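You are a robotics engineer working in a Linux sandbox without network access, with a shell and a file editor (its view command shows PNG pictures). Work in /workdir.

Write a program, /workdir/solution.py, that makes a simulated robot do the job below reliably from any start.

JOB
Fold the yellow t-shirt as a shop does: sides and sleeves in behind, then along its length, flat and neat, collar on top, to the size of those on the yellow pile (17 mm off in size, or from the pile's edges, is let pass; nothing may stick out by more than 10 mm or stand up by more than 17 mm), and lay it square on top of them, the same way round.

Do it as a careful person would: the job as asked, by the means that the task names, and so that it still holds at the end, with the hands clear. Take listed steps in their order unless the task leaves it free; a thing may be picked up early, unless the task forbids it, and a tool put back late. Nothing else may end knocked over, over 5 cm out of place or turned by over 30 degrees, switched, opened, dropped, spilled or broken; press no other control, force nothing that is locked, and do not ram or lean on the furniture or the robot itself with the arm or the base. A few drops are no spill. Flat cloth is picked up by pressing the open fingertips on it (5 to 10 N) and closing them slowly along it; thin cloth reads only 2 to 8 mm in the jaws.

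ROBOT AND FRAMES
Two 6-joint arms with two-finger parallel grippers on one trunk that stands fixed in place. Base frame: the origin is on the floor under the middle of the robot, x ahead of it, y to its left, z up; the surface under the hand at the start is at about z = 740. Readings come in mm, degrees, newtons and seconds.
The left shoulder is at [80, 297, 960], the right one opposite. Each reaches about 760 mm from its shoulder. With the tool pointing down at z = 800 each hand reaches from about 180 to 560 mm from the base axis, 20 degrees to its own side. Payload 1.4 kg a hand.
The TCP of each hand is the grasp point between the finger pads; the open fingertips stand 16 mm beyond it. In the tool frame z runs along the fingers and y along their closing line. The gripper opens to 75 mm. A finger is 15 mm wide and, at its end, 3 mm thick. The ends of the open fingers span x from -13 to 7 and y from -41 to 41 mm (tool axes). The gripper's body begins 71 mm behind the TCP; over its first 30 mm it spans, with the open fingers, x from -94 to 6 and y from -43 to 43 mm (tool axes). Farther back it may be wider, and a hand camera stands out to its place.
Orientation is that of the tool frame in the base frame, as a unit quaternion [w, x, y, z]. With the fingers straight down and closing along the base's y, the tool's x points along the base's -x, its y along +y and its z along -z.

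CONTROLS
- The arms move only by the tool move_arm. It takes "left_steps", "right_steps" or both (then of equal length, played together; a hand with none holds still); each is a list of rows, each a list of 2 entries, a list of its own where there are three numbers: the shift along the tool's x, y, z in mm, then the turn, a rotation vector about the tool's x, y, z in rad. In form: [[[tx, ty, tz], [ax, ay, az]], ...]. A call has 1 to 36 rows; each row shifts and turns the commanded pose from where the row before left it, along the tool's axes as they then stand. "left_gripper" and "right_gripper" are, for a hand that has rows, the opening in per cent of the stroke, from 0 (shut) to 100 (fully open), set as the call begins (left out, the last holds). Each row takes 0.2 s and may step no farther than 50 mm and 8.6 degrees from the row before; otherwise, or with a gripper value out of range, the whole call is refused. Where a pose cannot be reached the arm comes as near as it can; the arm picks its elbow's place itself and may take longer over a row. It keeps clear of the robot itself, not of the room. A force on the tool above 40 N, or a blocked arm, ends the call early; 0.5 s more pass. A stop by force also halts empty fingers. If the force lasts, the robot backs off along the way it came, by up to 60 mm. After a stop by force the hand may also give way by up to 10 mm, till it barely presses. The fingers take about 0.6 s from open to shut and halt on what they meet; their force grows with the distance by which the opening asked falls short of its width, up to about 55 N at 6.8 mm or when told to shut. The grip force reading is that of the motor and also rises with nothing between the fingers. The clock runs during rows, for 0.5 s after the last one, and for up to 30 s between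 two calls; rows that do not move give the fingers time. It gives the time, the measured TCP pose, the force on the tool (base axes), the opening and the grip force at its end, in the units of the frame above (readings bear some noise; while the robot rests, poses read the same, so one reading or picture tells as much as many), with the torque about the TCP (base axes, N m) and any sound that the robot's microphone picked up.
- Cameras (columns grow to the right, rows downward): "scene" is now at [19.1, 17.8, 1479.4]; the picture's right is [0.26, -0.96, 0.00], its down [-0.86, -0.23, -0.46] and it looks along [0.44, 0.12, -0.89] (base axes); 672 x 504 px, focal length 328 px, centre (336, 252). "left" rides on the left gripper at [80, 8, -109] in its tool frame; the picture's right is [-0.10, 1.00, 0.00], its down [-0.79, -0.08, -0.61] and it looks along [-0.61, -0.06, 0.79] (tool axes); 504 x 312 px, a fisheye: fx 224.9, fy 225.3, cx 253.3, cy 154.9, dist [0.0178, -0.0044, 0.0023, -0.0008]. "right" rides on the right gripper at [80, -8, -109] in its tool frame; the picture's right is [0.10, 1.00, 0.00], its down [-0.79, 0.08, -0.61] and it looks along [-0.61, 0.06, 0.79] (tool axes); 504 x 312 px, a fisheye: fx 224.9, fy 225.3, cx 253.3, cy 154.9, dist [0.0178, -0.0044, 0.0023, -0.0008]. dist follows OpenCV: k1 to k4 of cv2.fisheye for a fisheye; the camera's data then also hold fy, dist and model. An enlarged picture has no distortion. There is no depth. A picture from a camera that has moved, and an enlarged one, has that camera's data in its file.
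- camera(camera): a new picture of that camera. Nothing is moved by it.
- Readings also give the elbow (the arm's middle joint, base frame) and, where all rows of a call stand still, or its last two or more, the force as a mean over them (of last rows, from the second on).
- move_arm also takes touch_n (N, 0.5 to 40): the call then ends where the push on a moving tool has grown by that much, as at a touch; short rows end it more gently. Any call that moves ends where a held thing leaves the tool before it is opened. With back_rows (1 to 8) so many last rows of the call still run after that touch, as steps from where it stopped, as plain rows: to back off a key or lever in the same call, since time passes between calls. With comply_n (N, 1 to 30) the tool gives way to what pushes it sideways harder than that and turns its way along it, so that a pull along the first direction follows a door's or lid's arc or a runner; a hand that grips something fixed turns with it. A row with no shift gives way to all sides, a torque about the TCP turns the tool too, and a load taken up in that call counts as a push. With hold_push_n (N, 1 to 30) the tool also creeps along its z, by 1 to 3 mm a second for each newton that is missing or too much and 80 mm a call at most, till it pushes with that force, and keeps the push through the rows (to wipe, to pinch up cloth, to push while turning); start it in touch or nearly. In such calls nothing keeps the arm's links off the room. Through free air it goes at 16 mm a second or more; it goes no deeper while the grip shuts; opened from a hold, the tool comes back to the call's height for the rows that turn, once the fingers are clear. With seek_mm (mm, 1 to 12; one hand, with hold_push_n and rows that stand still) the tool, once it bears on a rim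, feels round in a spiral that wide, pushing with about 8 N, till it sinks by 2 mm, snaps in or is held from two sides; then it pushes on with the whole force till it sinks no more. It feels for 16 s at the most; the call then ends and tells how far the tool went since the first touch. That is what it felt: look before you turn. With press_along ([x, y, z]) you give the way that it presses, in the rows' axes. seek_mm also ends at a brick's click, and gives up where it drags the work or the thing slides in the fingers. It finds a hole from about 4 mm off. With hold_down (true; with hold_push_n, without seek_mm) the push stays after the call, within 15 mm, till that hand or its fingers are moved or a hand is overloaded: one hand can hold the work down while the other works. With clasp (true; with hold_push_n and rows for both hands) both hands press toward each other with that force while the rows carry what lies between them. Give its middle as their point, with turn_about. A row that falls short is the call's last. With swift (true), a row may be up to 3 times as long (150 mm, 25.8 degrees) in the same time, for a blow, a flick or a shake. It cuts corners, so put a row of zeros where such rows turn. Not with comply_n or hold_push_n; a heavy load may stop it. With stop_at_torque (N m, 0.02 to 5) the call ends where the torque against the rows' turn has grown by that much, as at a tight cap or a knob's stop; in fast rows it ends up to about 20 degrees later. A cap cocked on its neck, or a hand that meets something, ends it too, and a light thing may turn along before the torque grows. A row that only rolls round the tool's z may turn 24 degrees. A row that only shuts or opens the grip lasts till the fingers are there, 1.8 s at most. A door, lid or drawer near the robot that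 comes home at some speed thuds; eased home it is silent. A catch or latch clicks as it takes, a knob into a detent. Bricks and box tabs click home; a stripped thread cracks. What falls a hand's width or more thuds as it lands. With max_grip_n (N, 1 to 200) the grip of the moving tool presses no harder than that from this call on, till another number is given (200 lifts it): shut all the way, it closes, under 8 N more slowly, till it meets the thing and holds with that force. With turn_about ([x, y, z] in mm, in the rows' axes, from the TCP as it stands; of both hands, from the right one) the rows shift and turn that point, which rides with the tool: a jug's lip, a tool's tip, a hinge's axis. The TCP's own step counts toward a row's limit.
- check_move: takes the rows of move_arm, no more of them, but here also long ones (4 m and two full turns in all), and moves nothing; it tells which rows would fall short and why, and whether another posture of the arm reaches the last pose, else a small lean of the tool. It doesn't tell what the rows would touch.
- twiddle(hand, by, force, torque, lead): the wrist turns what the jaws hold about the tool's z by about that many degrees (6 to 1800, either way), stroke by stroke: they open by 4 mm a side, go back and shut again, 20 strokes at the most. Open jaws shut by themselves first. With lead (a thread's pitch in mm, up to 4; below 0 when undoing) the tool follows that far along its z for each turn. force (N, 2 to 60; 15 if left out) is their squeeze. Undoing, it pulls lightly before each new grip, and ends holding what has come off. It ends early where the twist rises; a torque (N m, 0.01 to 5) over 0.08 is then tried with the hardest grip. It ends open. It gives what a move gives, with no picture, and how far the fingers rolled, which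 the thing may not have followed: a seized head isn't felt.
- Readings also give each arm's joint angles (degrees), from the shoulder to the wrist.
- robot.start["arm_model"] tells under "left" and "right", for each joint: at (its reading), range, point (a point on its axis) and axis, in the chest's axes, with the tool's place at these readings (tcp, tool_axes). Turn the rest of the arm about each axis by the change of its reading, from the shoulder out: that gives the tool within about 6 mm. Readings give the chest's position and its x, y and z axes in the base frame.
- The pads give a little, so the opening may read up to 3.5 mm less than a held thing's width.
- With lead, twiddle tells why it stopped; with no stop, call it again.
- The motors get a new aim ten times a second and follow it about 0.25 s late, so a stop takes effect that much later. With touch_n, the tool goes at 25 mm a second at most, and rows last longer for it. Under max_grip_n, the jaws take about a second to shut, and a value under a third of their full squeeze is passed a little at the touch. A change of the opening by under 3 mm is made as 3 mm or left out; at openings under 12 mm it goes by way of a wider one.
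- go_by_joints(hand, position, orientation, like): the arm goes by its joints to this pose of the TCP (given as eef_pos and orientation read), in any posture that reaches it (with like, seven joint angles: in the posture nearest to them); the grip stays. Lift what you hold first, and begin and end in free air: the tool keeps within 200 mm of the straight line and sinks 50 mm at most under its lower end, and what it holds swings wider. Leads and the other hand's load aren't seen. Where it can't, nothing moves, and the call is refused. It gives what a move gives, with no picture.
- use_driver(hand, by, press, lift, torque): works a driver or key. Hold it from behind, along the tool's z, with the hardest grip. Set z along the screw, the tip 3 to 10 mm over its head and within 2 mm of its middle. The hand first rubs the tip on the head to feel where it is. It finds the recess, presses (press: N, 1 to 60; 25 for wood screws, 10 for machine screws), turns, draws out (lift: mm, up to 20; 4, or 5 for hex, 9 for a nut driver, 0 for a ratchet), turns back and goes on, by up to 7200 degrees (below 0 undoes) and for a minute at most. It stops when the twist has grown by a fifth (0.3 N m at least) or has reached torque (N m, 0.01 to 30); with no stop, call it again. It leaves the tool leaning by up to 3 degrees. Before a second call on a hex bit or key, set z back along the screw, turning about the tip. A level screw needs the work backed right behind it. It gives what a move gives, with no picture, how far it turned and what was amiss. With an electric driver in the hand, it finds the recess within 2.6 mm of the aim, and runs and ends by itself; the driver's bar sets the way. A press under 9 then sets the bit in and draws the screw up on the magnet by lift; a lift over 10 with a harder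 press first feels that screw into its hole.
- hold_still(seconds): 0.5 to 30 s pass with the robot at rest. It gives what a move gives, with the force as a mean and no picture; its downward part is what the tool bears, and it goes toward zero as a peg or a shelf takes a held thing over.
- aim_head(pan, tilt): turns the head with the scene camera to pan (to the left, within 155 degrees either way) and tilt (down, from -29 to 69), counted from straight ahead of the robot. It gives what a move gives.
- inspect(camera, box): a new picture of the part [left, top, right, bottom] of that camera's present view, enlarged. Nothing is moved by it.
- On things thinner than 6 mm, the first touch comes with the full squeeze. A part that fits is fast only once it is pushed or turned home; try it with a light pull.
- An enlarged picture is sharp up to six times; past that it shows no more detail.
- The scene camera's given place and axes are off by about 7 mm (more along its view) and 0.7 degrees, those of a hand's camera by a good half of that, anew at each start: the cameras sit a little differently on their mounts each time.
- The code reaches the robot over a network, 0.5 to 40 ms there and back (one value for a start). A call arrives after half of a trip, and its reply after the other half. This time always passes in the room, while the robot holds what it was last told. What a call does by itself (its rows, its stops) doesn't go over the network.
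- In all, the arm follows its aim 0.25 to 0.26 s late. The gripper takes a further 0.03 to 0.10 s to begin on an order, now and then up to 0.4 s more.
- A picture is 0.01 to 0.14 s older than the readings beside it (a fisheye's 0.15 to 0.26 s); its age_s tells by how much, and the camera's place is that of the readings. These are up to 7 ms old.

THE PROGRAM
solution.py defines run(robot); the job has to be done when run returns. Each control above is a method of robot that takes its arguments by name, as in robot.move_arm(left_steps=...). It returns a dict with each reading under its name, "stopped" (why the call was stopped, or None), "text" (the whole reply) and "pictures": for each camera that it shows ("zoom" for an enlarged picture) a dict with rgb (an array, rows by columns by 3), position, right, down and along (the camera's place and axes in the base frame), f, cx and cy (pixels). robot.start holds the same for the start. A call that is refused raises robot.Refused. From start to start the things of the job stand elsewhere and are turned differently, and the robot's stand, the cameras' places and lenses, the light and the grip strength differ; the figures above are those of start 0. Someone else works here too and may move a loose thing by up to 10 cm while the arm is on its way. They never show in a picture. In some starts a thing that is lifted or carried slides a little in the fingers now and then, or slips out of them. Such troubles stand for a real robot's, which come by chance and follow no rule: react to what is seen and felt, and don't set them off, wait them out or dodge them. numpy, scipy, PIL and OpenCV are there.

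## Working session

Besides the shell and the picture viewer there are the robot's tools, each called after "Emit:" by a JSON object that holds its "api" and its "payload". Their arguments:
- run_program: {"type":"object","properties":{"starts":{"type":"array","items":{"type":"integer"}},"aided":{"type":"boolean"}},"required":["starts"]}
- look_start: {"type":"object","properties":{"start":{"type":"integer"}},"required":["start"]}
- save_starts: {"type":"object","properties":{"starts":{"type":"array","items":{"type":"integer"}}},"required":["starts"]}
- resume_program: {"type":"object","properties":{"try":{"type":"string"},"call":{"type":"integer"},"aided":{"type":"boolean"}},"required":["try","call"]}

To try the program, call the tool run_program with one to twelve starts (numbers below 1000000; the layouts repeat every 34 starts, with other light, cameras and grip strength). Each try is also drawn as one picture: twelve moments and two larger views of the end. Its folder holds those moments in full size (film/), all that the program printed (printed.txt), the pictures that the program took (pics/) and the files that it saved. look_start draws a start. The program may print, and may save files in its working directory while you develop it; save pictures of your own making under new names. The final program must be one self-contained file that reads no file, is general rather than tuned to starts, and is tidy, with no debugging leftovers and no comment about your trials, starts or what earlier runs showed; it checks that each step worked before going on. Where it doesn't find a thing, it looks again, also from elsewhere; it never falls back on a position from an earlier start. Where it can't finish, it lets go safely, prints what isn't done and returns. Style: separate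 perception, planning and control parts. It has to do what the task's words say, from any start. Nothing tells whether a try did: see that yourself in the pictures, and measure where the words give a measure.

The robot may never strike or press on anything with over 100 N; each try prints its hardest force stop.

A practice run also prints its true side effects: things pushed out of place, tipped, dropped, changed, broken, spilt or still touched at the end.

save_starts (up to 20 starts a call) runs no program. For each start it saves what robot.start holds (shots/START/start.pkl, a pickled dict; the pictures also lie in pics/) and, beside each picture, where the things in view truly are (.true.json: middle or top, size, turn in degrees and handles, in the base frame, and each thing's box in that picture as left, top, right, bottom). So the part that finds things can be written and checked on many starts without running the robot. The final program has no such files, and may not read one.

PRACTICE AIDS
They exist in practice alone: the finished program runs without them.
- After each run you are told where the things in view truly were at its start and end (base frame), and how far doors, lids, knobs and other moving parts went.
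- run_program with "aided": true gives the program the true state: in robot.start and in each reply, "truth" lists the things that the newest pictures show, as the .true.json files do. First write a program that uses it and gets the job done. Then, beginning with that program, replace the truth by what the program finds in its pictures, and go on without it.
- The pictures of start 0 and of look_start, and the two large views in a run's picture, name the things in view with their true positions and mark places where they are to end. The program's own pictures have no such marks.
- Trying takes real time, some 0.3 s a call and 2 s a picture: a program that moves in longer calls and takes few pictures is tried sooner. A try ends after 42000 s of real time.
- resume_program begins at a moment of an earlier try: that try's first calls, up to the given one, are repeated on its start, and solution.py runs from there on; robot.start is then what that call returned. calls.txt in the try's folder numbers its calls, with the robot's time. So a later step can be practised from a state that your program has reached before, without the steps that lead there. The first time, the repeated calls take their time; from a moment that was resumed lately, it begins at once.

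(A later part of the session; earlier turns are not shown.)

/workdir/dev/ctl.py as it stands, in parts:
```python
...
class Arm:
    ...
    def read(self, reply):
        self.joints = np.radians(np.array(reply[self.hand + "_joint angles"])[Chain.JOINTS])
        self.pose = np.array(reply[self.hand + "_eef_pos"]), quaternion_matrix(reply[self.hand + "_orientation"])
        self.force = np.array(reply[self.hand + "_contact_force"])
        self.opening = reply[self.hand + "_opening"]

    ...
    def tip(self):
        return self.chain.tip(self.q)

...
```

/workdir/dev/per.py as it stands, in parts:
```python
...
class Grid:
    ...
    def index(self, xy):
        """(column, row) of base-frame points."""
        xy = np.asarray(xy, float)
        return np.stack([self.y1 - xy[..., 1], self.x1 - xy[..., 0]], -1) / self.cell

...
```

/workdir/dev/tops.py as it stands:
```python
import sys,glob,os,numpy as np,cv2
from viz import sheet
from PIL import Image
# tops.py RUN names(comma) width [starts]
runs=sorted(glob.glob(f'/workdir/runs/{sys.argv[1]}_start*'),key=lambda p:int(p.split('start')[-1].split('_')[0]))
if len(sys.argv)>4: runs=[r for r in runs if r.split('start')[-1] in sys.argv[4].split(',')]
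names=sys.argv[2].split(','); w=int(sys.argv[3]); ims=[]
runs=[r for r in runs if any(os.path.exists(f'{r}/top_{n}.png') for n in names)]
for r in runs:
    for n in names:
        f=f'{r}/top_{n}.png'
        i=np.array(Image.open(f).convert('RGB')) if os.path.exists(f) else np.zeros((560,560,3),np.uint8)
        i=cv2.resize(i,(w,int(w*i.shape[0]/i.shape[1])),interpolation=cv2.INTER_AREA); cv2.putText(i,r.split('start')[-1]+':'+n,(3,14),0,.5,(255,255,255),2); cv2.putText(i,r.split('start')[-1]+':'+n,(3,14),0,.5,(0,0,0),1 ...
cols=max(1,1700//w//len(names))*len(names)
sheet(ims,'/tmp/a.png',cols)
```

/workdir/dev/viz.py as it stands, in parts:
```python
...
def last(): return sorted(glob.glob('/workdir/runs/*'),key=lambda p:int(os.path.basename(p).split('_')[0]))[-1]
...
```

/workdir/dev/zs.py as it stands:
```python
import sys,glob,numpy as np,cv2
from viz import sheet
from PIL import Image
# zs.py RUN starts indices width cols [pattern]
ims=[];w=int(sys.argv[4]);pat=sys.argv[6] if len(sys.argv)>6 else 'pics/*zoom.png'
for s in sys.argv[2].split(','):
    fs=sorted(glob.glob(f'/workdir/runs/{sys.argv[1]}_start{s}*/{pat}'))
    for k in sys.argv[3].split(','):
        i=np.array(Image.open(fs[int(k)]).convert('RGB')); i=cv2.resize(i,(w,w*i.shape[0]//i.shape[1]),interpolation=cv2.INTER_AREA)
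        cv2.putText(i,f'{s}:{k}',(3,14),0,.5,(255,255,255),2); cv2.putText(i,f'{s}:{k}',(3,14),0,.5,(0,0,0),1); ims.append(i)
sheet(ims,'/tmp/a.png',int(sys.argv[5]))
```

View /tmp/a.png

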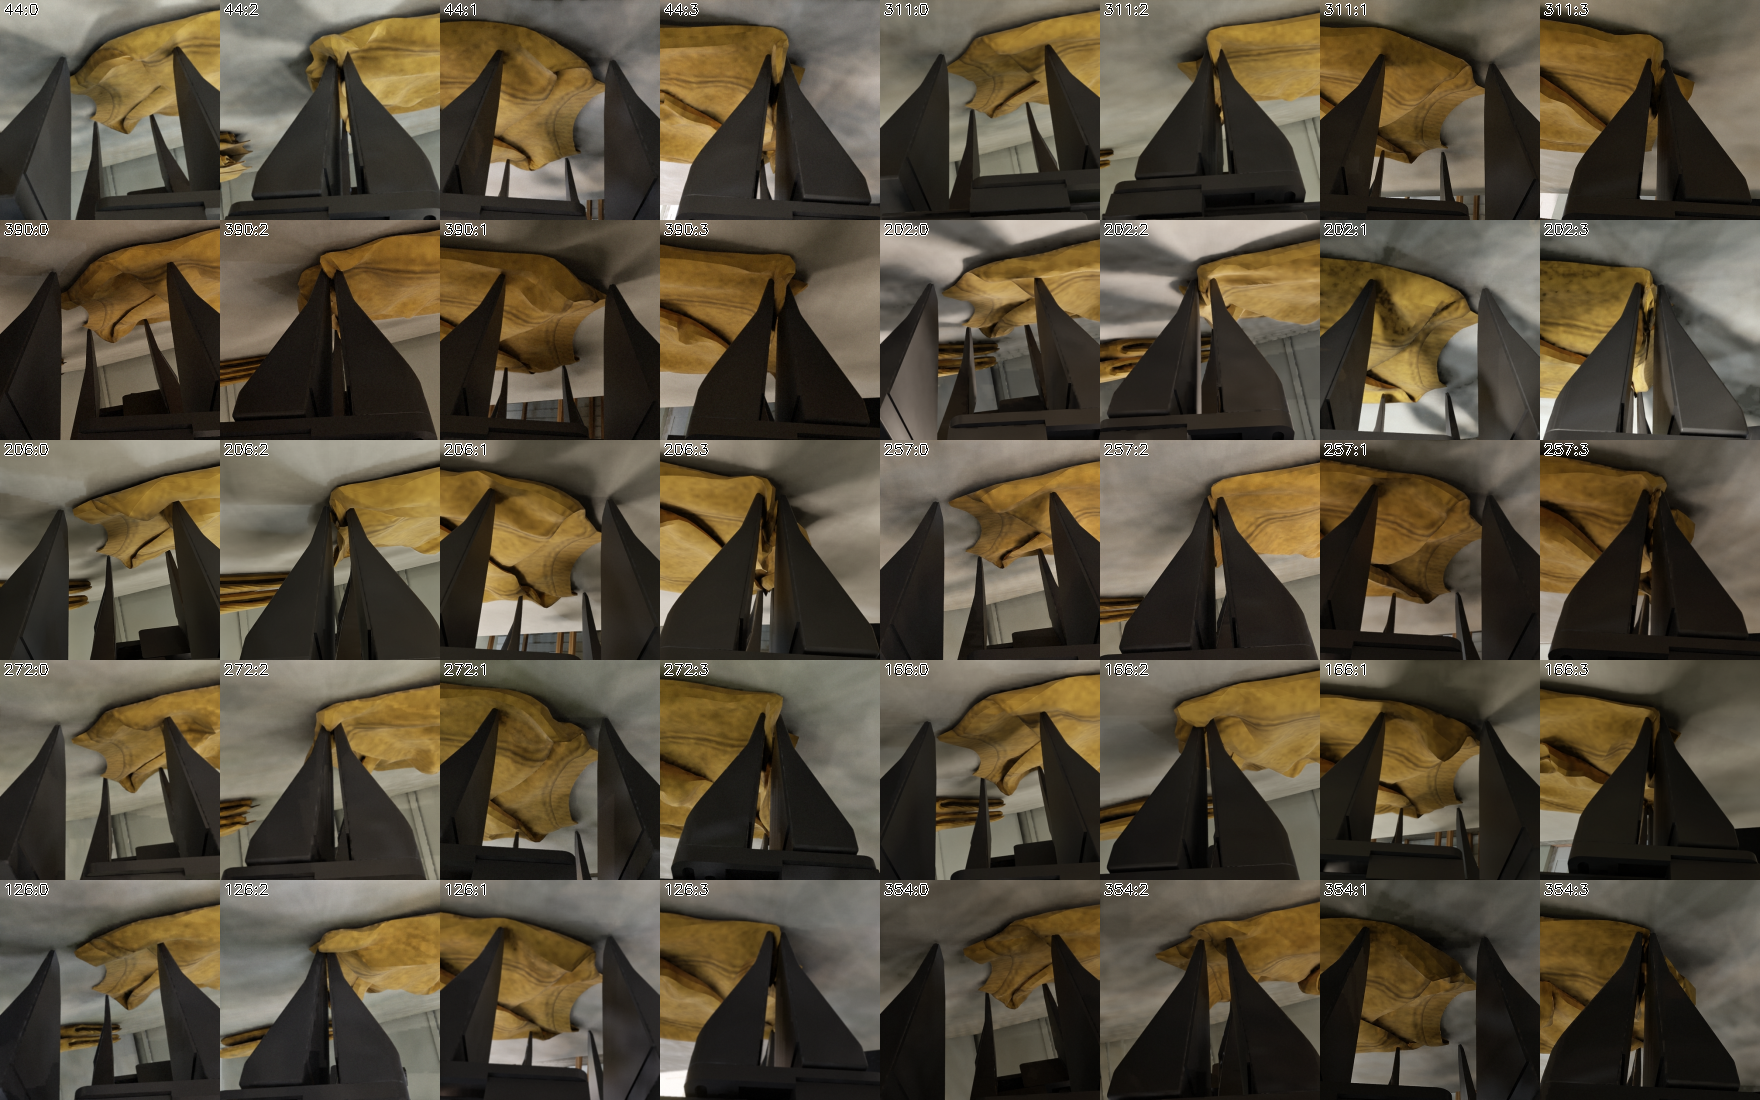

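```bash
cd /workdir/dev; python3 tops.py 024 5 280; cp /tmp/a.png /tmp/b.png; python3 tops.py 025 7 280; cat > t39.py <<'EOF'
import sys,re,glob,numpy as np
np.set_printoptions(precision=0,suppress=True,linewidth=200)
run=sys.argv[1]
def R(a): a=np.radians(a); return np.array([[np.cos(a),-np.sin(a)],[np.sin(a),np.cos(a)]])
for d in sorted(glob.glob(f'/workdir/runs/{run}_start*'),key=lambda p:int(p.split('start')[-1].split('_')[0])):
    L=open(d+'/log.txt').read(); print('==',d[-8:])
    slabs=re.findall(r'SLAB \[(-?\d+), (-?\d+), 77\d\] (-?[\d.]+)',L)
    q=re.search(r'PILE \[ *(\S+) +(\S+) *\] (\S+)',L); qs=np.array(q.groups(),float)
    p0=np.array(slabs[0],float) if slabs else np.array([532,-420,-20.]); pe=np.array(slabs[-1],float) if slabs else p0
    print('  pile',p0,'seen',(qs[:2]-p0[:2])@R(p0[2]),round(qs[2]-p0[2],1),'moved',pe-p0)
    tail=L[L.index('\n5:')-400:]; tag=None;last=None
    for line in tail.split('\n'):
        m=re.match(r'\[(\w+)\]',line)
        if m: tag=m.group(1)
        m=re.match(r' +r tip=\[([^]]*)\]',line)
        if m: tip=np.array(m.group(1).split(),float)
        m=re.search(r'TRUTH top (\d+) .* corners (\[\[.*\]\])',line)
        if m:
            c=np.array(eval(m.group(2)),float); last=(m.group(1),c)
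            if tag in('a','b','c','d'):
                l=(c[:,:2]-p0[:2])@R(p0[2]); o=np.argsort(np.arctan2(*(l-l.mean(0)).T[::-1])); l=l[o]
                print(f'  {tag} top {m.group(1)} tip {(tip[:2]-p0[:2])@R(p0[2])} {tip[2]:.0f}',' '.join(str(x) for x in l),c[o,2])
        m=re.match(r'([57]): at \[([^]]*)\] (\S+) shift (.*?\] \S+) .* end (\d+)',line)
        if m:
            c=last[1]; l=(c[:,:2]-np.array(m.group(2).split(),float))@R(float(m.group(3))); o=np.argsort(np.arctan2(*(l-l.mean(0)).T[::-1]))
            print(f'  {m.group(1)} top {last[0]} shift {m.group(4)} end {m.group(5)}',' '.join(str(x) for x in l[o]))
        if re.search('drag at|stage at|STOP|SHORT|TRAIL|hard',line): print('   ',line.strip()[:130])
EOF
python3 t39.py 025
```

```text
== _start44
  pile [ 317. -292.   30.] seen [ 2. -0.] -0.5 moved [0. 0. 0.]
  5 top 785 shift [19.   6.7] -1.7 end 231 [  5. -98.] [223. -81.] [195.  94.] [ 8. 97.]
    stage at 131 got 133 span 38 turn 10 to [351.4 -39.2] 29.5
  7 top 779 shift [-1.   0.5] 2.9 end 230 [ 11. -96.] [217. -91.] [200.  96.] [ 8. 99.]
    drag at 50 grip [ 43.6 -53. ] span 337 turn -3 slip [-2.1 -1.7 -1.4 -1.2 -1. ] end 0.0 T [ 220.5 -347. ] 29.5
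  a top 870 tip [81. 60.] 836 [52. 40.] [216.   9.] [240. 162.] [ 49. 196.] [851. 742. 753. 762.]
    TRAIL [-4.4 -1.5] -22.2 share 0.50 planned 1.1
  b top 872 tip [2. 2.] 836 [-24. -19.] [130. -58.] [175. 123.] [-18. 144.] [849. 764. 755. 771.]
  c top 851 tip [-59. -47.] 816 [-82. -69.] [105. -98.] [123.  92.] [-74. 110.] [827. 774. 792. 786.]
  d top 833 tip [-67. -52.] 798 [-90. -73.] [ 106. -100.] [119.  88.] [-78. 109.] [809. 774. 795. 789.]
  d top 815 tip [-67. -52.] 798 [-92. -80.] [ 106. -100.] [120.  89.] [-77. 110.] [783. 769. 794. 786.]
== _start88
  pile [ 526. -349.  -16.] seen [10. -7.] -1.4 moved [ 0. -1.  0.]
  5 top 786 shift [15.9 -3.3] 2.8 end 229 [  7. -80.] [215. -53.] [186. 100.] [-5. 92.]
    stage at 139 got 137 span 127 turn -42 to [275.5 -37.3] -17.4
  7 top 784 shift [-1.  16.3] 2.2 end 224 [ -1. -89.] [207. -69.] [187.  88.] [-5. 83.]
    drag at 158 grip [162.5 -42. ] span 351 turn -2 slip [-30.7 -13.   -1.1   6.7  11.5] end 0.0 T [ 428.4 -326. ] -17.4
  a top 866 tip [-85.  62.] 833 [-190.   14.] [-19.  63.] [-29. 162.] [-225.  182.] [764. 836. 769. 770.]
    TRAIL [10.9 11.3] 23.1 share 0.52 planned -10.2
  b top 868 tip [-17.  -4.] 835 [-134.  -33.] [ 37. -10.] [ 35. 120.] [-156.  136.] [769. 852. 794. 755.]
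  c top 846 tip [ 50. -48.] 812 [-95. -74.] [102. -52.] [95. 91.] [-104.  100.] [797. 825. 803. 800.]
  d top 838 tip [ 61. -51.] 799 [-91. -75.] [114. -52.] [96. 94.] [-101.   96.] [799. 811. 800. 806.]
  d top 834 tip [ 61. -51.] 799 [-92. -75.] [121. -46.] [96. 98.] [-103.   97.] [799. 794. 794. 802.]
== start126
  pile [ 535. -418.  -25.] seen [-1. -7.] -0.8 moved [ 3. -7.  2.]
  5 top 790 shift [11.9 -7. ] 6.5 end 225 [ 15. -93.] [221. -79.] [198.  84.] [ 2. 82.]
    stage at 155 got 150 span 176 turn -54 to [324.4 -69.2] -25.8
  7 top 788 shift [-4.   5.8] 2.0 end 222 [ 13. -88.] [212. -90.] [197.  88.] [ 9. 94.]
    drag at 158 grip [165.7 -47. ] span 339 turn -2 slip [-19.5  -8.3  -1.    3.8   6.9] end 0.0 T [ 432.7 -376.7] -25.8
  a top 879 tip [-88.  64.] 837 [-198.   13.] [-51.  32.] [-26. 158.] [-220.  192.] [773. 861. 753. 758.]
    TRAIL [ 14.  -16.4] -0.1 share 0.60 planned -6.0
  b top 879 tip [-18.  -4.] 837 [-130.  -35.] [ 21. -33.] [ 33. 109.] [-156.  141.] [767. 861. 752. 766.]
  c top 853 tip [ 43. -52.] 812 [-97. -74.] [ 83. -79.] [80. 97.] [-105.  108.] [793. 836. 785. 805.]
  d top 839 tip [ 55. -55.] 797 [-91. -78.] [ 97. -80.] [83. 99.] [-101.  102.] [793. 821. 784. 811.]
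  d top 829 tip [ 55. -55.] 797 [-91. -78.] [105. -87.] [83. 99.] [-101.  102.] [793. 800. 784. 811.]
== start166
  pile [ 484. -344.  -20.] seen [13.  5.] -1.1 moved [ 0. -1. -1.]
  5 top 782 shift [ 18.9 -13.9] 7.9 end 234 [ -4. -83.] [210. -73.] [192.  91.] [-4. 96.]
    stage at 144 got 139 span 131 turn -48 to [259.6  -5.5] -21.1
  7 top 786 shift [-0.   5.1] 3.2 end 229 [ -4. -96.] [199. -99.] [197.  73.] [-0. 84.]
    drag at 158 grip [162.1 -44. ] span 339 turn -3 slip [-23.1 -10.2  -1.6   4.    7.6] end 0.0 T [ 393.5 -303.5] -21.1
  a top 873 tip [-78.  81.] 838 [-182.   21.] [-15.  68.] [-21. 173.] [-219.  196.] [754. 845. 753. 769.]
    TRAIL [6.7 0.1] 10.6 share 0.64 planned -6.5
  b top 873 tip [-10.  13.] 838 [-135.  -28.] [ 36. -14.] [ 36. 133.] [-158.  150.] [765. 850. 762. 767.]
  c top 851 tip [ 50. -32.] 815 [-104.  -61.] [ 99. -52.] [ 83. 111.] [-109.  120.] [795. 827. 782. 798.]
  d top 838 tip [ 63. -40.] 801 [-98. -66.] [114. -58.] [ 89. 109.] [-100.  111.] [796. 813. 784. 809.]
  d top 830 tip [ 63. -40.] 801 [-98. -66.] [103. -70.] [ 89. 110.] [-101.  112.] [796. 780. 781. 807.]
== start202
  pile [ 452. -307.  -12.] seen [-11.   5.] 0.6 moved [ 22. -17.   0.]
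  5 top 779 shift [25.   0.9] -0.8 end 234 [ 12. -99.] [233. -69.] [214.  83.] [ 6. 86.]
    stage at 49 got 50 span 197 turn -33 to [169.3 -35.2] -11.4
  7 top 778 shift [12.   8.5] 1.8 end 218 [   8. -100.] [221. -67.] [196.  91.] [-13.  81.]
    drag at 158 grip [161. -25.] span 336 turn -2 slip [-64.9 -31.9  -5.5  14.5  25.7] end -4.2 T [ 337.4 -278.4] -11.4
  a top 874 tip [-130.   55.] 838 [-227.    8.] [-83.   7.] [-48. 136.] [-246.  188.] [746. 851. 766. 756.]
    TRAIL [-5.9 -3.2] 11.4 share 0.45 planned -24.5
  b top 876 tip [-48.  -3.] 838 [-134.  -56.] [  6. -42.] [-10. 111.] [-203.  102.] [754. 852. 780. 755.]
  c top 851 tip [ 24. -18.] 811 [-101.  -69.] [ 87. -47.] [ 39. 102.] [-150.   86.] [773. 824. 773. 767.]
  d top 835 tip [ 41. -21.] 796 [-88. -76.] [105. -46.] [ 48. 103.] [-141.   83.] [777. 809. 771. 782.]
  d top 829 tip [ 41. -21.] 796 [-89. -77.] [107. -46.] [ 47. 103.] [-142.   84.] [776. 789. 769. 776.]
== start206
  pile [ 404. -302.  -13.] seen [  4. -12.] -0.4 moved [0. 0. 0.]
  5 top 784 shift [ 7.9 20. ] -6.2 end 245 [  33. -101.] [236. -39.] [203.  98.] [-5. 76.]
    stage at 160 got 153 span 330 turn -29 to [ 570.7 -160.6] -13.4
  7 top 785 shift [ 3.  19.9] -2.4 end 259 [  30. -101.] [228. -53.] [201.  92.] [-7. 77.]
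    drag at 50 grip [ 38.4 -68. ] span 329 turn 2 slip [-12.8  -4.5   1.1   4.9   7.3] end 0.0 T [ 280.8 -285.2] -13.4
  a top 861 tip [47. 51.] 834 [17. 63.] [194. -10.] [221. 144.] [ 79. 213.] [844. 771. 767. 749.]
    TRAIL [ 2.4 -9.7] -10.3 share 0.63 planned -6.4
  b top 862 tip [-28. -15.] 836 [-56.  -4.] [143. -34.] [144. 135.] [-64. 128.] [845. 785. 761. 773.]
  c top 839 tip [-77. -71.] 815 [-102.  -62.] [105. -74.] [ 89. 106.] [-121.   84.] [824. 783. 805. 792.]
  d top 823 tip [-84. -80.] 799 [-105.  -75.] [105. -73.] [ 80. 105.] [-130.   74.] [810. 783. 807. 791.]
  d top 817 tip [-84. -80.] 799 [-95. -93.] [103. -74.] [ 78. 103.] [-132.   73.] [802. 783. 807. 789.]
== start257
  pile [ 380. -452.  -28.] seen [-4.  3.] -0.2 moved [-3.  0. -1.]
  5 top 781 shift [10.9 -2.2] 4.0 end 221 [  4. -89.] [215. -79.] [220.  64.] [14. 88.]
    stage at 131 got 138 span 450 turn -15 to [ 545.8 -377.3] 9.7
  7 top 780 shift [16.2 34.5] -12.0 end 221 [  6. -90.] [212. -90.] [222.  63.] [16. 87.]
    drag at 50 grip [ 34.7 -49. ] span 330 turn -26 slip [ 16.5   0.2 -12.6 -22.2 -27.4] end -0.0 T [ 282.  -396.1] -28.2
  a top 851 tip [85. 29.] 829 [53.  1.] [234.  10.] [224. 169.] [ 16. 140.] [831. 758. 754. 764.]
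    TRAIL [ 1.7 -3.2] -14.8 share 0.89 planned 24.9
  b top 862 tip [  8. -25.] 837 [-18. -50.] [162. -63.] [180.  96.] [-24. 102.] [842. 754. 761. 791.]
  c top 843 tip [-70. -43.] 817 [-98. -63.] [ 101. -111.] [112.  84.] [-71.  90.] [823. 784. 788. 792.]
  d top 825 tip [-72. -48.] 798 [-100.  -67.] [ 102. -110.] [112.  84.] [-72.  89.] [805. 782. 788. 793.]
  d top 821 tip [-72. -48.] 798 [-98. -70.] [ 102. -110.] [112.  84.] [-72.  91.] [793. 782. 788. 791.]
== start272
  pile [ 367. -370.   20.] seen [-10.   2.] 0.8 moved [ 0. -1.  1.]
  5 top 780 shift [ 6.  -2.4] 2.9 end 232 [ 22. -96.] [231. -78.] [219.  79.] [17. 96.]
    stage at 140 got 144 span 158 turn -3 to [ 427.3 -127.7] 20.8
  7 top 778 shift [ 8.9 13.2] 1.8 end 225 [ 21. -97.] [228. -93.] [221.  73.] [19. 94.]
    drag at 50 grip [ 45.3 -53. ] span 350 turn -2 slip [-0.8 -0.8 -0.8 -0.9 -0.9] end -0.0 T [ 253.8 -411.1] 20.8
  a top 870 tip [68. 69.] 835 [39. 56.] [198. -17.] [235. 143.] [ 36. 192.] [850. 776. 752. 755.]
    TRAIL [ -6.4 -15.6] -14.2 share 0.77 planned 0.9
  b top 872 tip [-5.  6.] 836 [-30. -16.] [154. -42.] [164. 119.] [-27. 141.] [853. 791. 748. 765.]
  c top 848 tip [-65. -46.] 812 [-89. -67.] [103. -89.] [114.  84.] [-88. 107.] [829. 790. 798. 789.]
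  d top 836 tip [-74. -52.] 800 [-99. -73.] [ 99. -91.] [109.  82.] [-94. 105.] [816. 791. 799. 790.]
  d top 819 tip [-74. -52.] 800 [-98. -83.] [102. -89.] [109.  82.] [-93. 106.] [794. 796. 799. 790.]
== start311
  pile [ 370. -526.  -18.] seen [ 12. -17.] -0.5 moved [0. 0. 0.]
  5 top 777 shift [11.   2.5] 0.7 end 229 [  5. -77.] [225. -66.] [212. 102.] [  5. 112.]
    stage at 131 got 127 span 520 turn -23 to [ 530.3 -430.6] -0.2
  7 top 787 shift [27.4 32.7] -5.6 end 231 [ 10. -78.] [209. -69.] [202. 107.] [ -6. 110.]
    drag at 50 grip [ 58.9 -58. ] span 332 turn -13 slip [-35.8 -18.3  -6.5   1.3   6.3] end 0.0 T [ 268.6 -509.6] -18.5
  a top 862 tip [92. 64.] 838 [54. 51.] [216.  43.] [239. 191.] [ 31. 205.] [844. 742. 752. 755.]
    TRAIL [17.8 -8.7] 4.2 share 0.71 planned -4.7
  b top 857 tip [19. -4.] 836 [-20. -12.] [141. -23.] [158. 157.] [-48. 147.] [833. 759. 754. 759.]
  c top 829 tip [-24. -65.] 808 [-61. -71.] [131. -61.] [114. 122.] [-88. 107.] [814. 771. 790. 796.]
  d top 818 tip [-38. -71.] 795 [-74. -77.] [126. -70.] [110. 114.] [-94. 104.] [802. 777. 797. 797.]
  d top 818 tip [-38. -71.] 795 [-76. -75.] [126. -70.] [110. 114.] [-95. 105.] [801. 776. 795. 795.]
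== start354
  pile [ 275. -351.    3.] seen [  1. -16.] -0.6 moved [0. 0. 0.]
  5 top 814 shift [ 18.1 -44.2] 3.7 end 233 [ 28. -67.] [216. -67.] [216.  92.] [-37.  84.]
    stage at 146 got 142 span 182 turn -23 to [ 420.1 -156.8] 2.4
  7 top 811 shift [-5. 32.] -3.0 end 240 [ 34. -73.] [223. -63.] [214.  95.] [-34.  88.]
    drag at 50 grip [ 47.8 -43. ] span 359 turn 3 slip [ 30.9  12.9   1.2  -6.3 -10.9] end -0.0 T [ 159.4 -371.5] 2.4
  a top 847 tip [89. 40.] 835 [60. 48.] [239.  -2.] [248. 156.] [  8. 170.] [824. 751. 751. 793.]
    TRAIL [ 7.8 -7.4] -15.4 share 0.75 planned 9.9
  b top 853 tip [ 10. -18.] 838 [-15.  -2.] [160. -55.] [192. 101.] [-36. 137.] [837. 752. 751. 799.]
  c top 849 tip [-58. -53.] 814 [-81. -35.] [111. -93.] [146.  63.] [-106.   99.] [811. 777. 765. 821.]
  d top 841 tip [-68. -57.] 799 [-90. -37.] [106. -97.] [142.  61.] [-109.   96.] [797. 781. 769. 820.]
  d top 843 tip [-68. -57.] 799 [-80. -62.] [106. -97.] [142.  61.] [-109.  101.] [797. 781. 769. 818.]
== start390
  pile [ 478. -476.   14.] seen [-1. -3.] 0.4 moved [1. 0. 0.]
  5 top 782 shift [11.  -0.5] 0.6 end 230 [ 12. -95.] [223. -87.] [209.  85.] [ 8. 92.]
    stage at 102 got 107 span 323 turn 30 to [ 546.8 -323.1] 51.0
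  7 top 782 shift [34.5 46.3] -16.9 end 223 [ 22. -95.] [ 210. -100.] [207.  85.] [ 9. 92.]
    drag at 50 grip [ 40.6 -58. ] span 319 turn -20 slip [  1.8  -5.  -10.  -13.4 -15.6] end 0.0 T [ 372.1 -506.6] 14.4
  a top 864 tip [82. 45.] 832 [59. 31.] [193. -11.] [233. 177.] [ 31. 177.] [833. 752. 752. 775.]
    TRAIL [ -0.8 -14.1] -24.8 share 0.45 planned 14.7
  b top 868 tip [  9. -17.] 837 [-14. -28.] [139. -73.] [178. 108.] [-16. 132.] [837. 770. 748. 784.]
  c top 847 tip [-53. -65.] 814 [-74. -74.] [ 104. -111.] [128.  80.] [-69.  90.] [817. 772. 790. 800.]
  d top 832 tip [-73. -57.] 799 [-93. -67.] [  92. -118.] [125.  71.] [-72. 101.] [804. 778. 793. 809.]
  d top 819 tip [-73. -57.] 799 [-97. -78.] [  92. -117.] [126.  71.] [-71. 100.] [793. 776. 792. 810.]
== start425
  pile [ 371. -486.   28.] seen [ -0. -14.] 0.4 moved [-3. -9. -4.]
  5 top 790 shift [ 11.  -13.1] 7.3 end 227 [  6. -87.] [218. -89.] [221.  52.] [ 7. 87.]
    stage at 108 got 112 span 232 turn -4 to [ 416.5 -245.5] 28.4
  7 top 789 shift [13.  20.5] -7.0 end 226 [ 10. -89.] [212. -90.] [204.  77.] [ 6. 93.]
    drag at 50 grip [ 46. -51.] span 349 turn 7 slip [9.  5.5 3.2 1.8 0.9] end -0.0 T [ 279.7 -550.9] 28.4
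  a top 865 tip [79. 58.] 835 [43. 55.] [158. -27.] [255. 109.] [ 69. 199.] [839. 749. 757. 761.]
    TRAIL [ 5.9 -0.5] -32.6 share 0.57 planned -1.2
  b top 871 tip [ 3. -4.] 838 [-30.  -8.] [164. -58.] [186.  63.] [ 10. 148.] [847. 779. 751. 774.]
  c top 849 tip [-54. -60.] 810 [-87. -57.] [ 113. -116.] [137.  44.] [-23. 105.] [819. 777. 758. 803.]
  d top 839 tip [-66. -64.] 801 [-97. -62.] [ 109. -121.] [134.  40.] [-29. 101.] [810. 782. 766. 805.]
  d top 825 tip [-66. -64.] 801 [-101.  -62.] [ 110. -120.] [133.  39.] [-28. 102.] [801. 776. 765. 804.]
```

View /tmp/b.png

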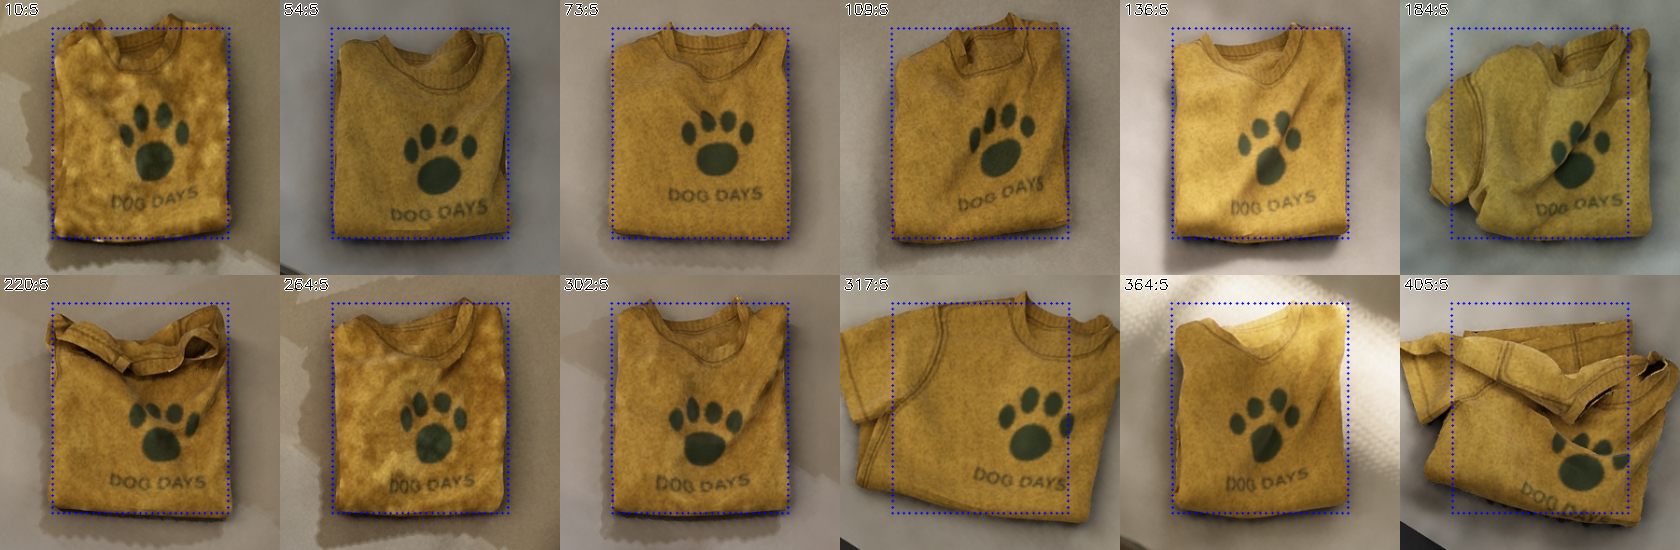

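View /tmp/a.png

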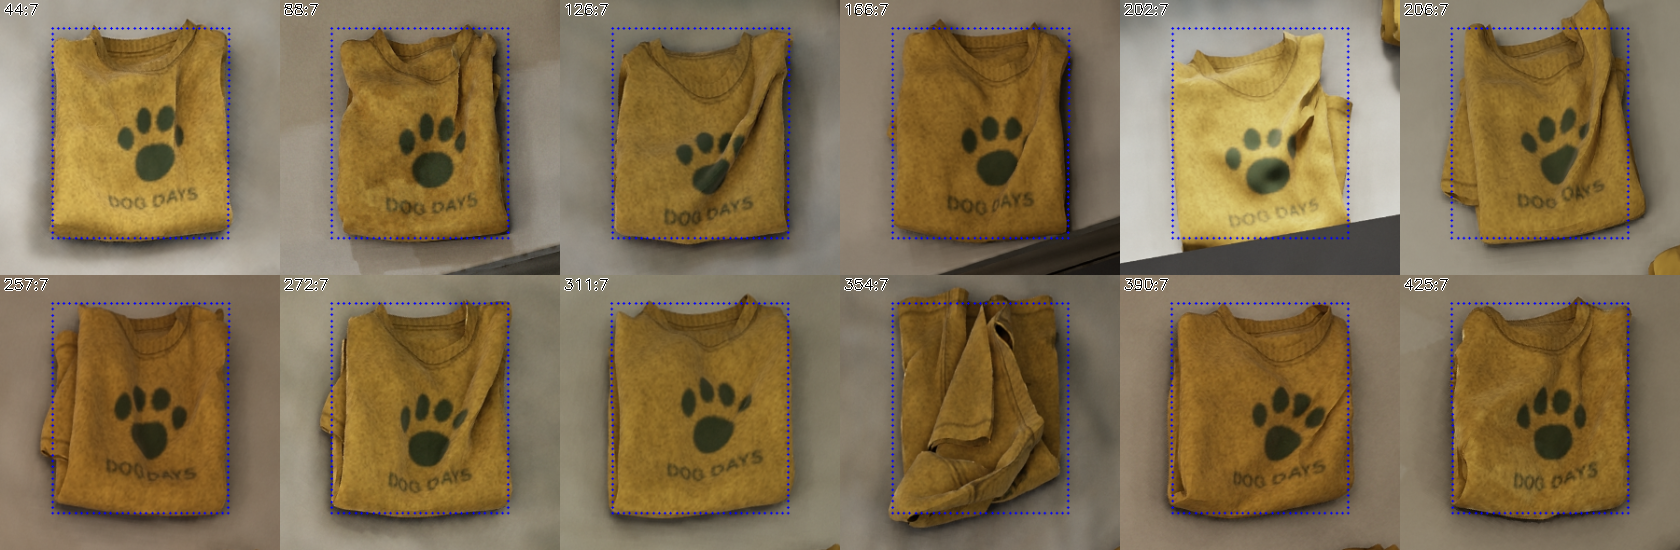

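```bash
cd /workdir/dev; python3 zs.py 025 44,425,390,311,166 -7,-6,-5,-4 420 4; for s in 44 425 390 311 272 257 206 88 126 166; do echo "== $s"; sed -n '/^7:/,$p' ../runs/025_start$s/log.txt | grep -E "sees|tip=|got |PRINT" | cut -c1-130; done
```

```text
== 44
  right sees: change [ 1.7 -1.8 -2.8] [-0.8 -0.4  0.3] share 0.47 n 256 surprise 5
    r tip=[433.2 -80.2 742.2] e=[-1.5 -1.1  2. ] h/l/t=32/8/14 F=[0.8 0.9 8. ] o=54.0
    r tip=[430.  -72.5 740.8] e=[ 4.3 -4.1  2.3] h/l/t=31/8/13 F=[3.3 0.2 7.6] o=7.5
  got [ 49.6 -70.7] edge -94.0 at 50
    r tip=[ 357.1 -199.5  836.4] e=[-2.3 -2.5 -3.6] h/l/t=30/13/40 F=[ 3.7  0.2 -2. ] o=6.6
    r tip=[ 317.6 -289.4  836.2] e=[-2.8 -0.3 -3.8] h/l/t=30/14/40 F=[ 1.8  0.3 -0.3] o=6.6
  PRINT b [82.5 49.8] -3.4 score 0.81 grip in it [ 33.4 -52.3] planned 0.5
    r tip=[ 289.7 -362.2  815.8] e=[ 0.4 -1.6 -0.2] h/l/t=30/14/39 F=[0.1 0.3 1.2] o=6.6
  PRINT c [22.9  6.3] -2.1 score 0.90 grip in it [ 31.9 -56.8] planned 0.0
    r tip=[ 285.  -370.6  797.8] e=[ 0.7 -0.1 -1.2] h/l/t=30/15/40 F=[1.1 0.  0.8] o=6.6
  PRINT d [16.8  2.5] -4.9 score 0.93 grip in it [ 32.7 -62. ] planned 0.0
  PRINT end [17.2  4. ] -6.6 score 0.95
    l tip=[150.7 541.2 998.6] e=[ 0.7  1.2 -1.4] h/l/t=69/10/-0 F=[0.  1.  1.1] o=68.4
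    r tip=[  90.1 -545.1 1009.1] e=[ 0.1 -5.1  9.1] h/l/t=-82/11/-0 F=[ 0.5 -2.2  1.6] o=75.0
== 425
  right sees: change [ 9.  -2.6  3.1] [-0.7 -1.5  0. ] share 0.55 n 260 surprise 6
    r tip=[ 492.3 -277.1  744.1] e=[-0.5 -2.5  3.8] h/l/t=20/7/14 F=[ 0.1 -0.3  7.7] o=53.8
    r tip=[ 490.8 -264.3  743.3] e=[ 3.7 -0.3  2.9] h/l/t=20/9/14 F=[ 1.9 -2.1  7.7] o=6.2
  got [ 52.  -66.5] edge -92.0 at 50
    r tip=[ 413.9 -397.7  834.6] e=[-5.2  1.5 -5.4] h/l/t=26/16/40 F=[ 2.9 -1.8 -1. ] o=5.7
    r tip=[ 375.6 -488.   837.6] e=[-4.6  3.2 -2.4] h/l/t=24/28/39 F=[-0.3 -0.5 -1.8] o=5.7
  PRINT b [90.  58.1] 10.6 score 0.69 grip in it [ 16.8 -31.2] planned -0.3
    r tip=[ 351.6 -564.8  810.3] e=[ 2.3 -1.9 -5.7] h/l/t=19/34/34 F=[-1.8  2.7 -0.5] o=5.7
  PRINT c [37.5 -7.6] -4.4 score 0.72 grip in it [ 22.3 -46. ] planned -0.0
    r tip=[ 342.7 -573.6  801.3] e=[-0.1 -1.   2.3] h/l/t=20/33/33 F=[-0.8  4.8 -0.2] o=5.7
  PRINT d [ 27.6 -21.1] -19.6 score 0.82 grip in it [ 32.3 -59.4] planned 0.0
  PRINT end [ 27.2 -22. ] -22.3 score 0.90
    l tip=[ 151.6  544.1 1000.1] e=[1.6 4.1 0.1] h/l/t=69/10/-0 F=[-1.  -1.8 -1.2] o=68.1
    r tip=[  90.2 -540.7  997.1] e=[ 0.2 -0.7 -2.9] h/l/t=-82/10/0 F=[ 0.  -1.9  1.6] o=74.9
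== 390
  right sees: change [ 1.4  5.9 10.1] [ 0.6 -1.3  1. ] share 0.61 n 264 surprise 17
    r tip=[ 617.5 -304.9  748.4] e=[-3.4  3.5  3.1] h/l/t=34/28/15 F=[-1.   0.8  9.4] o=53.8
    r tip=[ 610.3 -299.   743.2] e=[ 0.7 -5.7 -1.6] h/l/t=32/24/14 F=[ 1.6 -1.2 12.1] o=8.2
  got [ 46.6 -70.1] edge -99.0 at 50
    r tip=[ 546.5 -412.1  832.2] e=[-4.3 -0.8 -7.8] h/l/t=28/41/39 F=[-1.9  1.3 -1.5] o=7.6
    r tip=[ 490.5 -490.2  837.3] e=[-1.7  1.8 -2.7] h/l/t=20/38/39 F=[ 3.9 -3.9 -0.7] o=7.6
  PRINT b [87.2 51.2] 16.4 score 0.67 grip in it [ 16.5 -39.5] planned 7.3
    r tip=[ 442.6 -551.5  814.3] e=[ 7.3 -6.2 -1.7] h/l/t=14/37/36 F=[-3.2  4.9  0.2] o=7.6
  PRINT c [27.4  4.5] 4.4 score 0.72 grip in it [ 25.  -59.1] planned 0.8
    r tip=[ 420.6 -548.7  798.8] e=[-0.1 -0.4 -0.2] h/l/t=13/32/38 F=[1.4 0.2 1.8] o=7.6
  PRINT d [13.6  2.1] -7.3 score 0.79 grip in it [ 30.6 -65.7] planned 0.0
  PRINT end [14.7  2.8] -8.4 score 0.82
    l tip=[151.8 542.7 999.7] e=[ 1.8  2.7 -0.3] h/l/t=69/10/-0 F=[0.5 2.5 1.5] o=68.3
    r tip=[  94.2 -540.5  999.1] e=[ 4.2 -0.5 -0.9] h/l/t=-82/10/0 F=[ 0.7 -1.4  2. ] o=74.9
== 311
  right sees: change [5.7 6.4 7. ] [-0.5 -0.8  0.8] share 0.62 n 303 surprise 4
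    r tip=[ 612.6 -486.6  751.1] e=[13.6 -0.3  5.9] h/l/t=-4/23/14 F=[ 5.2 -2.8  9. ] o=53.9
    r tip=[ 615.4 -472.3  748.8] e=[1.4 0.4 1.3] h/l/t=-6/21/14 F=[ 2.9 -3.4  9.8] o=5.5
  got [ 64.9 -68.2] edge -99.0 at 50
    r tip=[ 477.4 -493.9  838. ] e=[ 5.7 -2.  -2. ] h/l/t=-19/18/41 F=[ 3.6 -2.4 -0.6] o=5.2
    r tip=[ 386.6 -535.4  836. ] e=[ 5.8 -2.1 -4. ] h/l/t=-19/17/41 F=[-0.5  2.9 -0.2] o=5.2
  PRINT b [73.8 67.4] 0.9 score 0.64 grip in it [ 45.4 -53.4] planned -3.6
    r tip=[ 326.7 -580.6  808.3] e=[11.1 -4.6 -7.7] h/l/t=-15/18/41 F=[-1.   4.8 -0.1] o=5.2
  PRINT c [20.1 23.3] 8.1 score 0.83 grip in it [ 48.  -63.4] planned -0.5
    r tip=[ 312.1 -582.   794.8] e=[13.9 -2.  -4.2] h/l/t=-14/18/41 F=[1.9 0.8 3. ] o=5.4
  PRINT d [12.  17.7] 8.6 score 0.88 grip in it [ 42.1 -62.3] planned 0.0
  PRINT end [12.6 21.1] 10.0 score 0.86
    l tip=[149.4 540.9 999.2] e=[-0.6  0.9 -0.8] h/l/t=69/10/-0 F=[0.8 2.1 1.2] o=67.3
    r tip=[  90.1 -547.1  984.8] e=[  0.1  -7.1 -15.2] h/l/t=-81/11/3 F=[ 0.7 -2.4  2.1] o=75.0
== 272
  right sees: change [-4.1  5.6 -3.8] [-0.3  0.3  1.2] share 0.73 n 453 surprise 5
    r tip=[ 507.  -164.6  738.2] e=[-0.4  1.1  2.9] h/l/t=22/8/14 F=[-0.2  0.1  9.5] o=54.2
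    r tip=[ 503.2 -152.   737.8] e=[ 1.6 -0.3  3.3] h/l/t=22/8/15 F=[ 2.9 -1.8  6.4] o=6.6
  got [ 51.3 -64.5] edge -94.0 at 50
    r tip=[ 407.9 -282.1  834.8] e=[-5.2 -0.3 -5.2] h/l/t=21/12/40 F=[ 4.4 -1.1 -1.3] o=6.3
    r tip=[ 359.7 -366.   836.5] e=[-2.1  1.7 -3.5] h/l/t=21/14/40 F=[ 3.  -1.3 -1.3] o=6.3
  PRINT b [80.7 60. ] 8.8 score 0.69 grip in it [ 26.7 -42.8] planned 0.4
    r tip=[ 322.  -435.5  812.5] e=[ 0.7 -1.2 -3.5] h/l/t=22/15/40 F=[ 0.3 -0.5  0.8] o=6.3
  PRINT c [19.3 14. ] 2.5 score 0.84 grip in it [ 33.1 -57.7] planned 0.0
    r tip=[ 315.5 -443.8  800. ] e=[ 1.  -0.1  1. ] h/l/t=22/15/39 F=[0.2 0.1 0.8] o=6.3
  PRINT d [12.3  8.8] 0.2 score 0.86 grip in it [ 33.6 -61. ] planned 0.0
  PRINT end [12.5  9.2] -2.3 score 0.87
    l tip=[ 150.2  542.7 1000. ] e=[ 0.2  2.7 -0. ] h/l/t=69/10/0 F=[ 0.4  0.2 -0.8] o=67.7
    r tip=[  91.5 -540.2  999.9] e=[ 1.5 -0.2 -0.1] h/l/t=-82/10/-0 F=[ 1.1 -2.4  1.8] o=74.8
== 257
  right sees: change [3.8 2.6 4.3] [ 0.1 -0.5  0.1] share 0.10 n 33 surprise 2
    r tip=[ 593.4 -414.3  742.9] e=[-9.6  3.  -2.3] h/l/t=-3/19/15 F=[-3.2  1.7  9. ] o=53.9
    r tip=[ 594.1 -405.1  740.5] e=[ 0.2 -4.7  1.2] h/l/t=-4/17/14 F=[-0.5 -1.  10.6] o=4.9
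  got [ 40.7 -62.9] edge -90.0 at 50
    r tip=[ 468.2 -466.4  829.2] e=[ -6.4   2.8 -10.8] h/l/t=-2/17/41 F=[ 2.3 -2.  -0.7] o=4.6
    r tip=[ 375.4 -478.1  836.7] e=[-0.5  1.3 -3.3] h/l/t=-14/14/40 F=[ 2.4 -3.3 -0.3] o=4.6
  PRINT b [88.8 27.5] 18.1 score 0.63 grip in it [ 18.8 -28.6] planned 12.5
    r tip=[ 297.8 -456.5  816.9] e=[-2.7  3.7  0.9] h/l/t=-27/13/40 F=[ 1.  -2.6 -0.8] o=4.6
  PRINT c [14.3 -7.3] -2.0 score 0.94 grip in it [ 29.6 -41.3] planned 1.3
    r tip=[ 294.  -460.1  798.3] e=[ 2.7 -1.9 -0.7] h/l/t=-28/15/40 F=[ 0.2 -0.4  1.7] o=4.6
  PRINT d [15.  -9.9] -2.5 score 0.95 grip in it [ 27.6 -44.5] planned 0.0
  PRINT end [14.8 -9.4] -3.8 score 0.96
    l tip=[150.5 542.8 999.4] e=[ 0.5  2.8 -0.6] h/l/t=70/10/-0 F=[ 1.2 -3.2 -2.5] o=67.6
    r tip=[  93.9 -549.4 1000.3] e=[ 3.9 -9.4  0.3] h/l/t=-83/12/0 F=[ 0.1 -1.7  2.1] o=75.1
== 206
  right sees: change [-0.4  3.9 -2.4] [-0.2  0.3  0.2] share 0.44 n 338 surprise 1
    r tip=[ 594.7 -247.   742.1] e=[-6.1 -1.2 -3.1] h/l/t=-17/7/14 F=[ 6.  -0.2 12. ] o=54.2
    r tip=[ 597.2 -238.1  739.6] e=[-1.4 -4.5  1.2] h/l/t=-17/7/14 F=[-4.1 -1.5  9.1] o=6.3
  got [ 44.4 -87.4] edge -109.0 at 50
    r tip=[ 461.3 -263.2  834.5] e=[-3.7 -0.5 -5.5] h/l/t=-20/14/39 F=[ 3.3 -0.6 -2. ] o=6.1
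    r tip=[ 373.4 -310.2  836.2] e=[-3.1 -1.1 -3.8] h/l/t=-18/13/39 F=[ 3.2 -1.3 -1.2] o=6.1
  PRINT b [70.2 79.5] 4.9 score 0.80 grip in it [ 18.9 -73.1] planned -3.6
    r tip=[ 312.5 -354.1  814.6] e=[ 0.5 -1.2 -1.4] h/l/t=-15/9/39 F=[-0.5  2.8  0.4] o=6.1
  PRINT c [11.5 30. ] 4.3 score 0.87 grip in it [ 28.8 -82.4] planned -0.4
    r tip=[ 304.  -361.3  799.1] e=[ 1.9 -1.9  0.1] h/l/t=-14/2/39 F=[-1.7  2.7 -0.1] o=6.1
  PRINT d [ 5.2 23.3] 6.1 score 0.90 grip in it [ 25.7 -81.4] planned 0.0
  PRINT end [ 3.9 22.8] 5.6 score 0.89
    l tip=[152.4 541.9 999.2] e=[ 2.4  1.9 -0.8] h/l/t=69/11/-0 F=[0.3 2.6 1.9] o=67.7
    r tip=[  84.6 -543.4 1001.8] e=[-5.4 -3.4  1.8] h/l/t=-82/11/-1 F=[ 0.7 -2.2  1.3] o=75.0
== 88
  right sees: change [ 3.5 -0.7  0.5] [-0.6 -0.6  0.5] share 0.22 n 115 surprise 3
    r tip=[ 414.3 -129.2  744. ] e=[ 0.  -1.   3.8] h/l/t=-15/8/14 F=[ 0.7  0.5 10. ] o=53.5
    r tip=[ 415.5 -117.6  743.3] e=[-2.4 -1.9  2.9] h/l/t=-16/7/13 F=[-2.2 -1.4 12.2] o=8.1
  got [156.5 -57.2] edge -83.0 at 158
    r tip=[ 461.2 -265.6  833. ] e=[-0.8 -5.1 -7. ] h/l/t=-28/14/39 F=[-2.6  0.5 -0.8] o=7.6
    r tip=[ 508.8 -348.2  835.1] e=[-2.7 -1.1 -4.9] h/l/t=-24/14/39 F=[-3.6  2.2  0.3] o=7.6
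  PRINT b [-51.2  52.7] -6.4 score 0.82 grip in it [140.  -47.1] planned -5.8
    r tip=[ 561.1 -408.5  812.2] e=[-1.2 -2.3 -3.8] h/l/t=-18/14/39 F=[-4.4  2.5 -0.5] o=7.6
  PRINT c [ 6.9 10.1] -11.0 score 0.85 grip in it [153.2 -42.1] planned -0.7
    r tip=[ 570.7 -414.8  799.2] e=[-1.  -1.8  0.2] h/l/t=-18/14/39 F=[-4.7  3.9 -0.2] o=7.6
  PRINT d [13.7  9.1] -10.2 score 0.81 grip in it [157.2 -44.1] planned 0.0
  PRINT end [ 9.3 17. ] -3.4 score 0.85
    l tip=[149.9 543.8 998.3] e=[-0.1  3.8 -1.7] h/l/t=69/11/0 F=[ 0.   0.9 -1.1] o=68.3
    r tip=[  90.9 -542.6 1000.9] e=[ 0.9 -2.6  0.9] h/l/t=-81/11/-0 F=[ 0.8 -1.8  2.3] o=75.1
== 126
  right sees: change [ 7.6 -5.7  0.3] [-1.  -0.9 -0.6] share 0.68 n 339 surprise 7
    r tip=[ 442.7 -197.1  740.3] e=[ 4.2 -4.5  5.1] h/l/t=-24/9/14 F=[1.2 0.8 8.4] o=53.4
    r tip=[ 442.3 -188.1  737.2] e=[-6.1 -3.8  0.6] h/l/t=-25/6/13 F=[-1.8 -0.8 10.2] o=6.2
  got [159.7 -67.2] edge -88.0 at 158
    r tip=[ 482.  -322.8  837.2] e=[-1.9 -4.6 -2.8] h/l/t=-32/14/38 F=[-2.6  2.3  0. ] o=6.0
    r tip=[ 517.4 -414.2  837. ] e=[-1.7 -2.5 -3. ] h/l/t=-30/14/39 F=[-3.   2.9  0. ] o=6.0
  PRINT b [-57.4  63. ] 6.8 score 0.77 grip in it [142.6 -64.1] planned -3.6
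    r tip=[ 551.9 -483.3  812.2] e=[-3.3 -2.6 -3.8] h/l/t=-27/14/39 F=[-4.2  3.7 -0.9] o=6.0
  PRINT c [-5.2 12.9] 2.1 score 0.91 grip in it [156.8 -58.8] planned -0.4
    r tip=[ 561.5 -491.2  796.6] e=[-2.3 -2.  -2.4] h/l/t=-26/14/39 F=[-5.1  4.1 -0.2] o=6.0
  PRINT d [4.3 9.3] 1.3 score 0.92 grip in it [160.1 -57.7] planned 0.0
  PRINT end [ 3.6 11.7] 4.4 score 0.85
    l tip=[ 151.8  542.7 1000.7] e=[1.8 2.7 0.7] h/l/t=69/11/-0 F=[ 0.   1.  -1.3] o=67.9
    r tip=[  90.8 -542.  1004.6] e=[ 0.8 -2.   4.6] h/l/t=-82/11/-1 F=[ 1.  -1.5  1.3] o=75.0
== 166
  right sees: change [-0.  -3.7 -3.6] [-1.1 -0.   0.2] share 0.29 n 134 surprise 4
    r tip=[ 390.  -114.8  746. ] e=[-0.2  0.9  5.7] h/l/t=-18/8/14 F=[1.9 1.5 9.8] o=53.3
    r tip=[ 391.4 -106.2  743.4] e=[-2.9 -4.7  1.1] h/l/t=-19/7/13 F=[-2.1 -2.3  9.7] o=6.5
  got [156.1 -60.3] edge -85.0 at 158
    r tip=[ 438.7 -240.9  838.1] e=[ 1.2 -3.9 -1.9] h/l/t=-28/14/39 F=[-2.8  0.5 -0.5] o=6.1
    r tip=[ 479.4 -328.7  837.5] e=[-0.2 -1.1 -2.5] h/l/t=-25/14/40 F=[-2.   2.3 -1.2] o=6.1
  PRINT b [-55.6  68.8] 5.0 score 0.78 grip in it [139.4 -63.9] planned -3.9
    r tip=[ 519.6 -391.3  815.3] e=[-2.2  1.9 -0.7] h/l/t=-22/13/40 F=[-3.4  2.9 -0.1] o=6.1
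  PRINT c [-1.3 26.8] 2.6 score 0.76 grip in it [147.6 -64.9] planned -0.5
    r tip=[ 529.8 -403.   800.9] e=[-0.6  1.1  1.9] h/l/t=-21/14/40 F=[-2.8  2.6  0.1] o=6.1
  PRINT d [ 5.2 19.1] 2.5 score 0.90 grip in it [155.  -64.8] planned 0.0
  PRINT end [ 2.3 24.1] 5.2 score 0.94
    l tip=[149.7 540.2 998.6] e=[-0.3  0.2 -1.4] h/l/t=70/10/-0 F=[ 0.8 -1.1  0.7] o=68.4
    r tip=[  91.8 -538.4  999.6] e=[ 1.8  1.6 -0.4] h/l/t=-82/10/1 F=[ 0.2 -1.8  1.8] o=74.9
```

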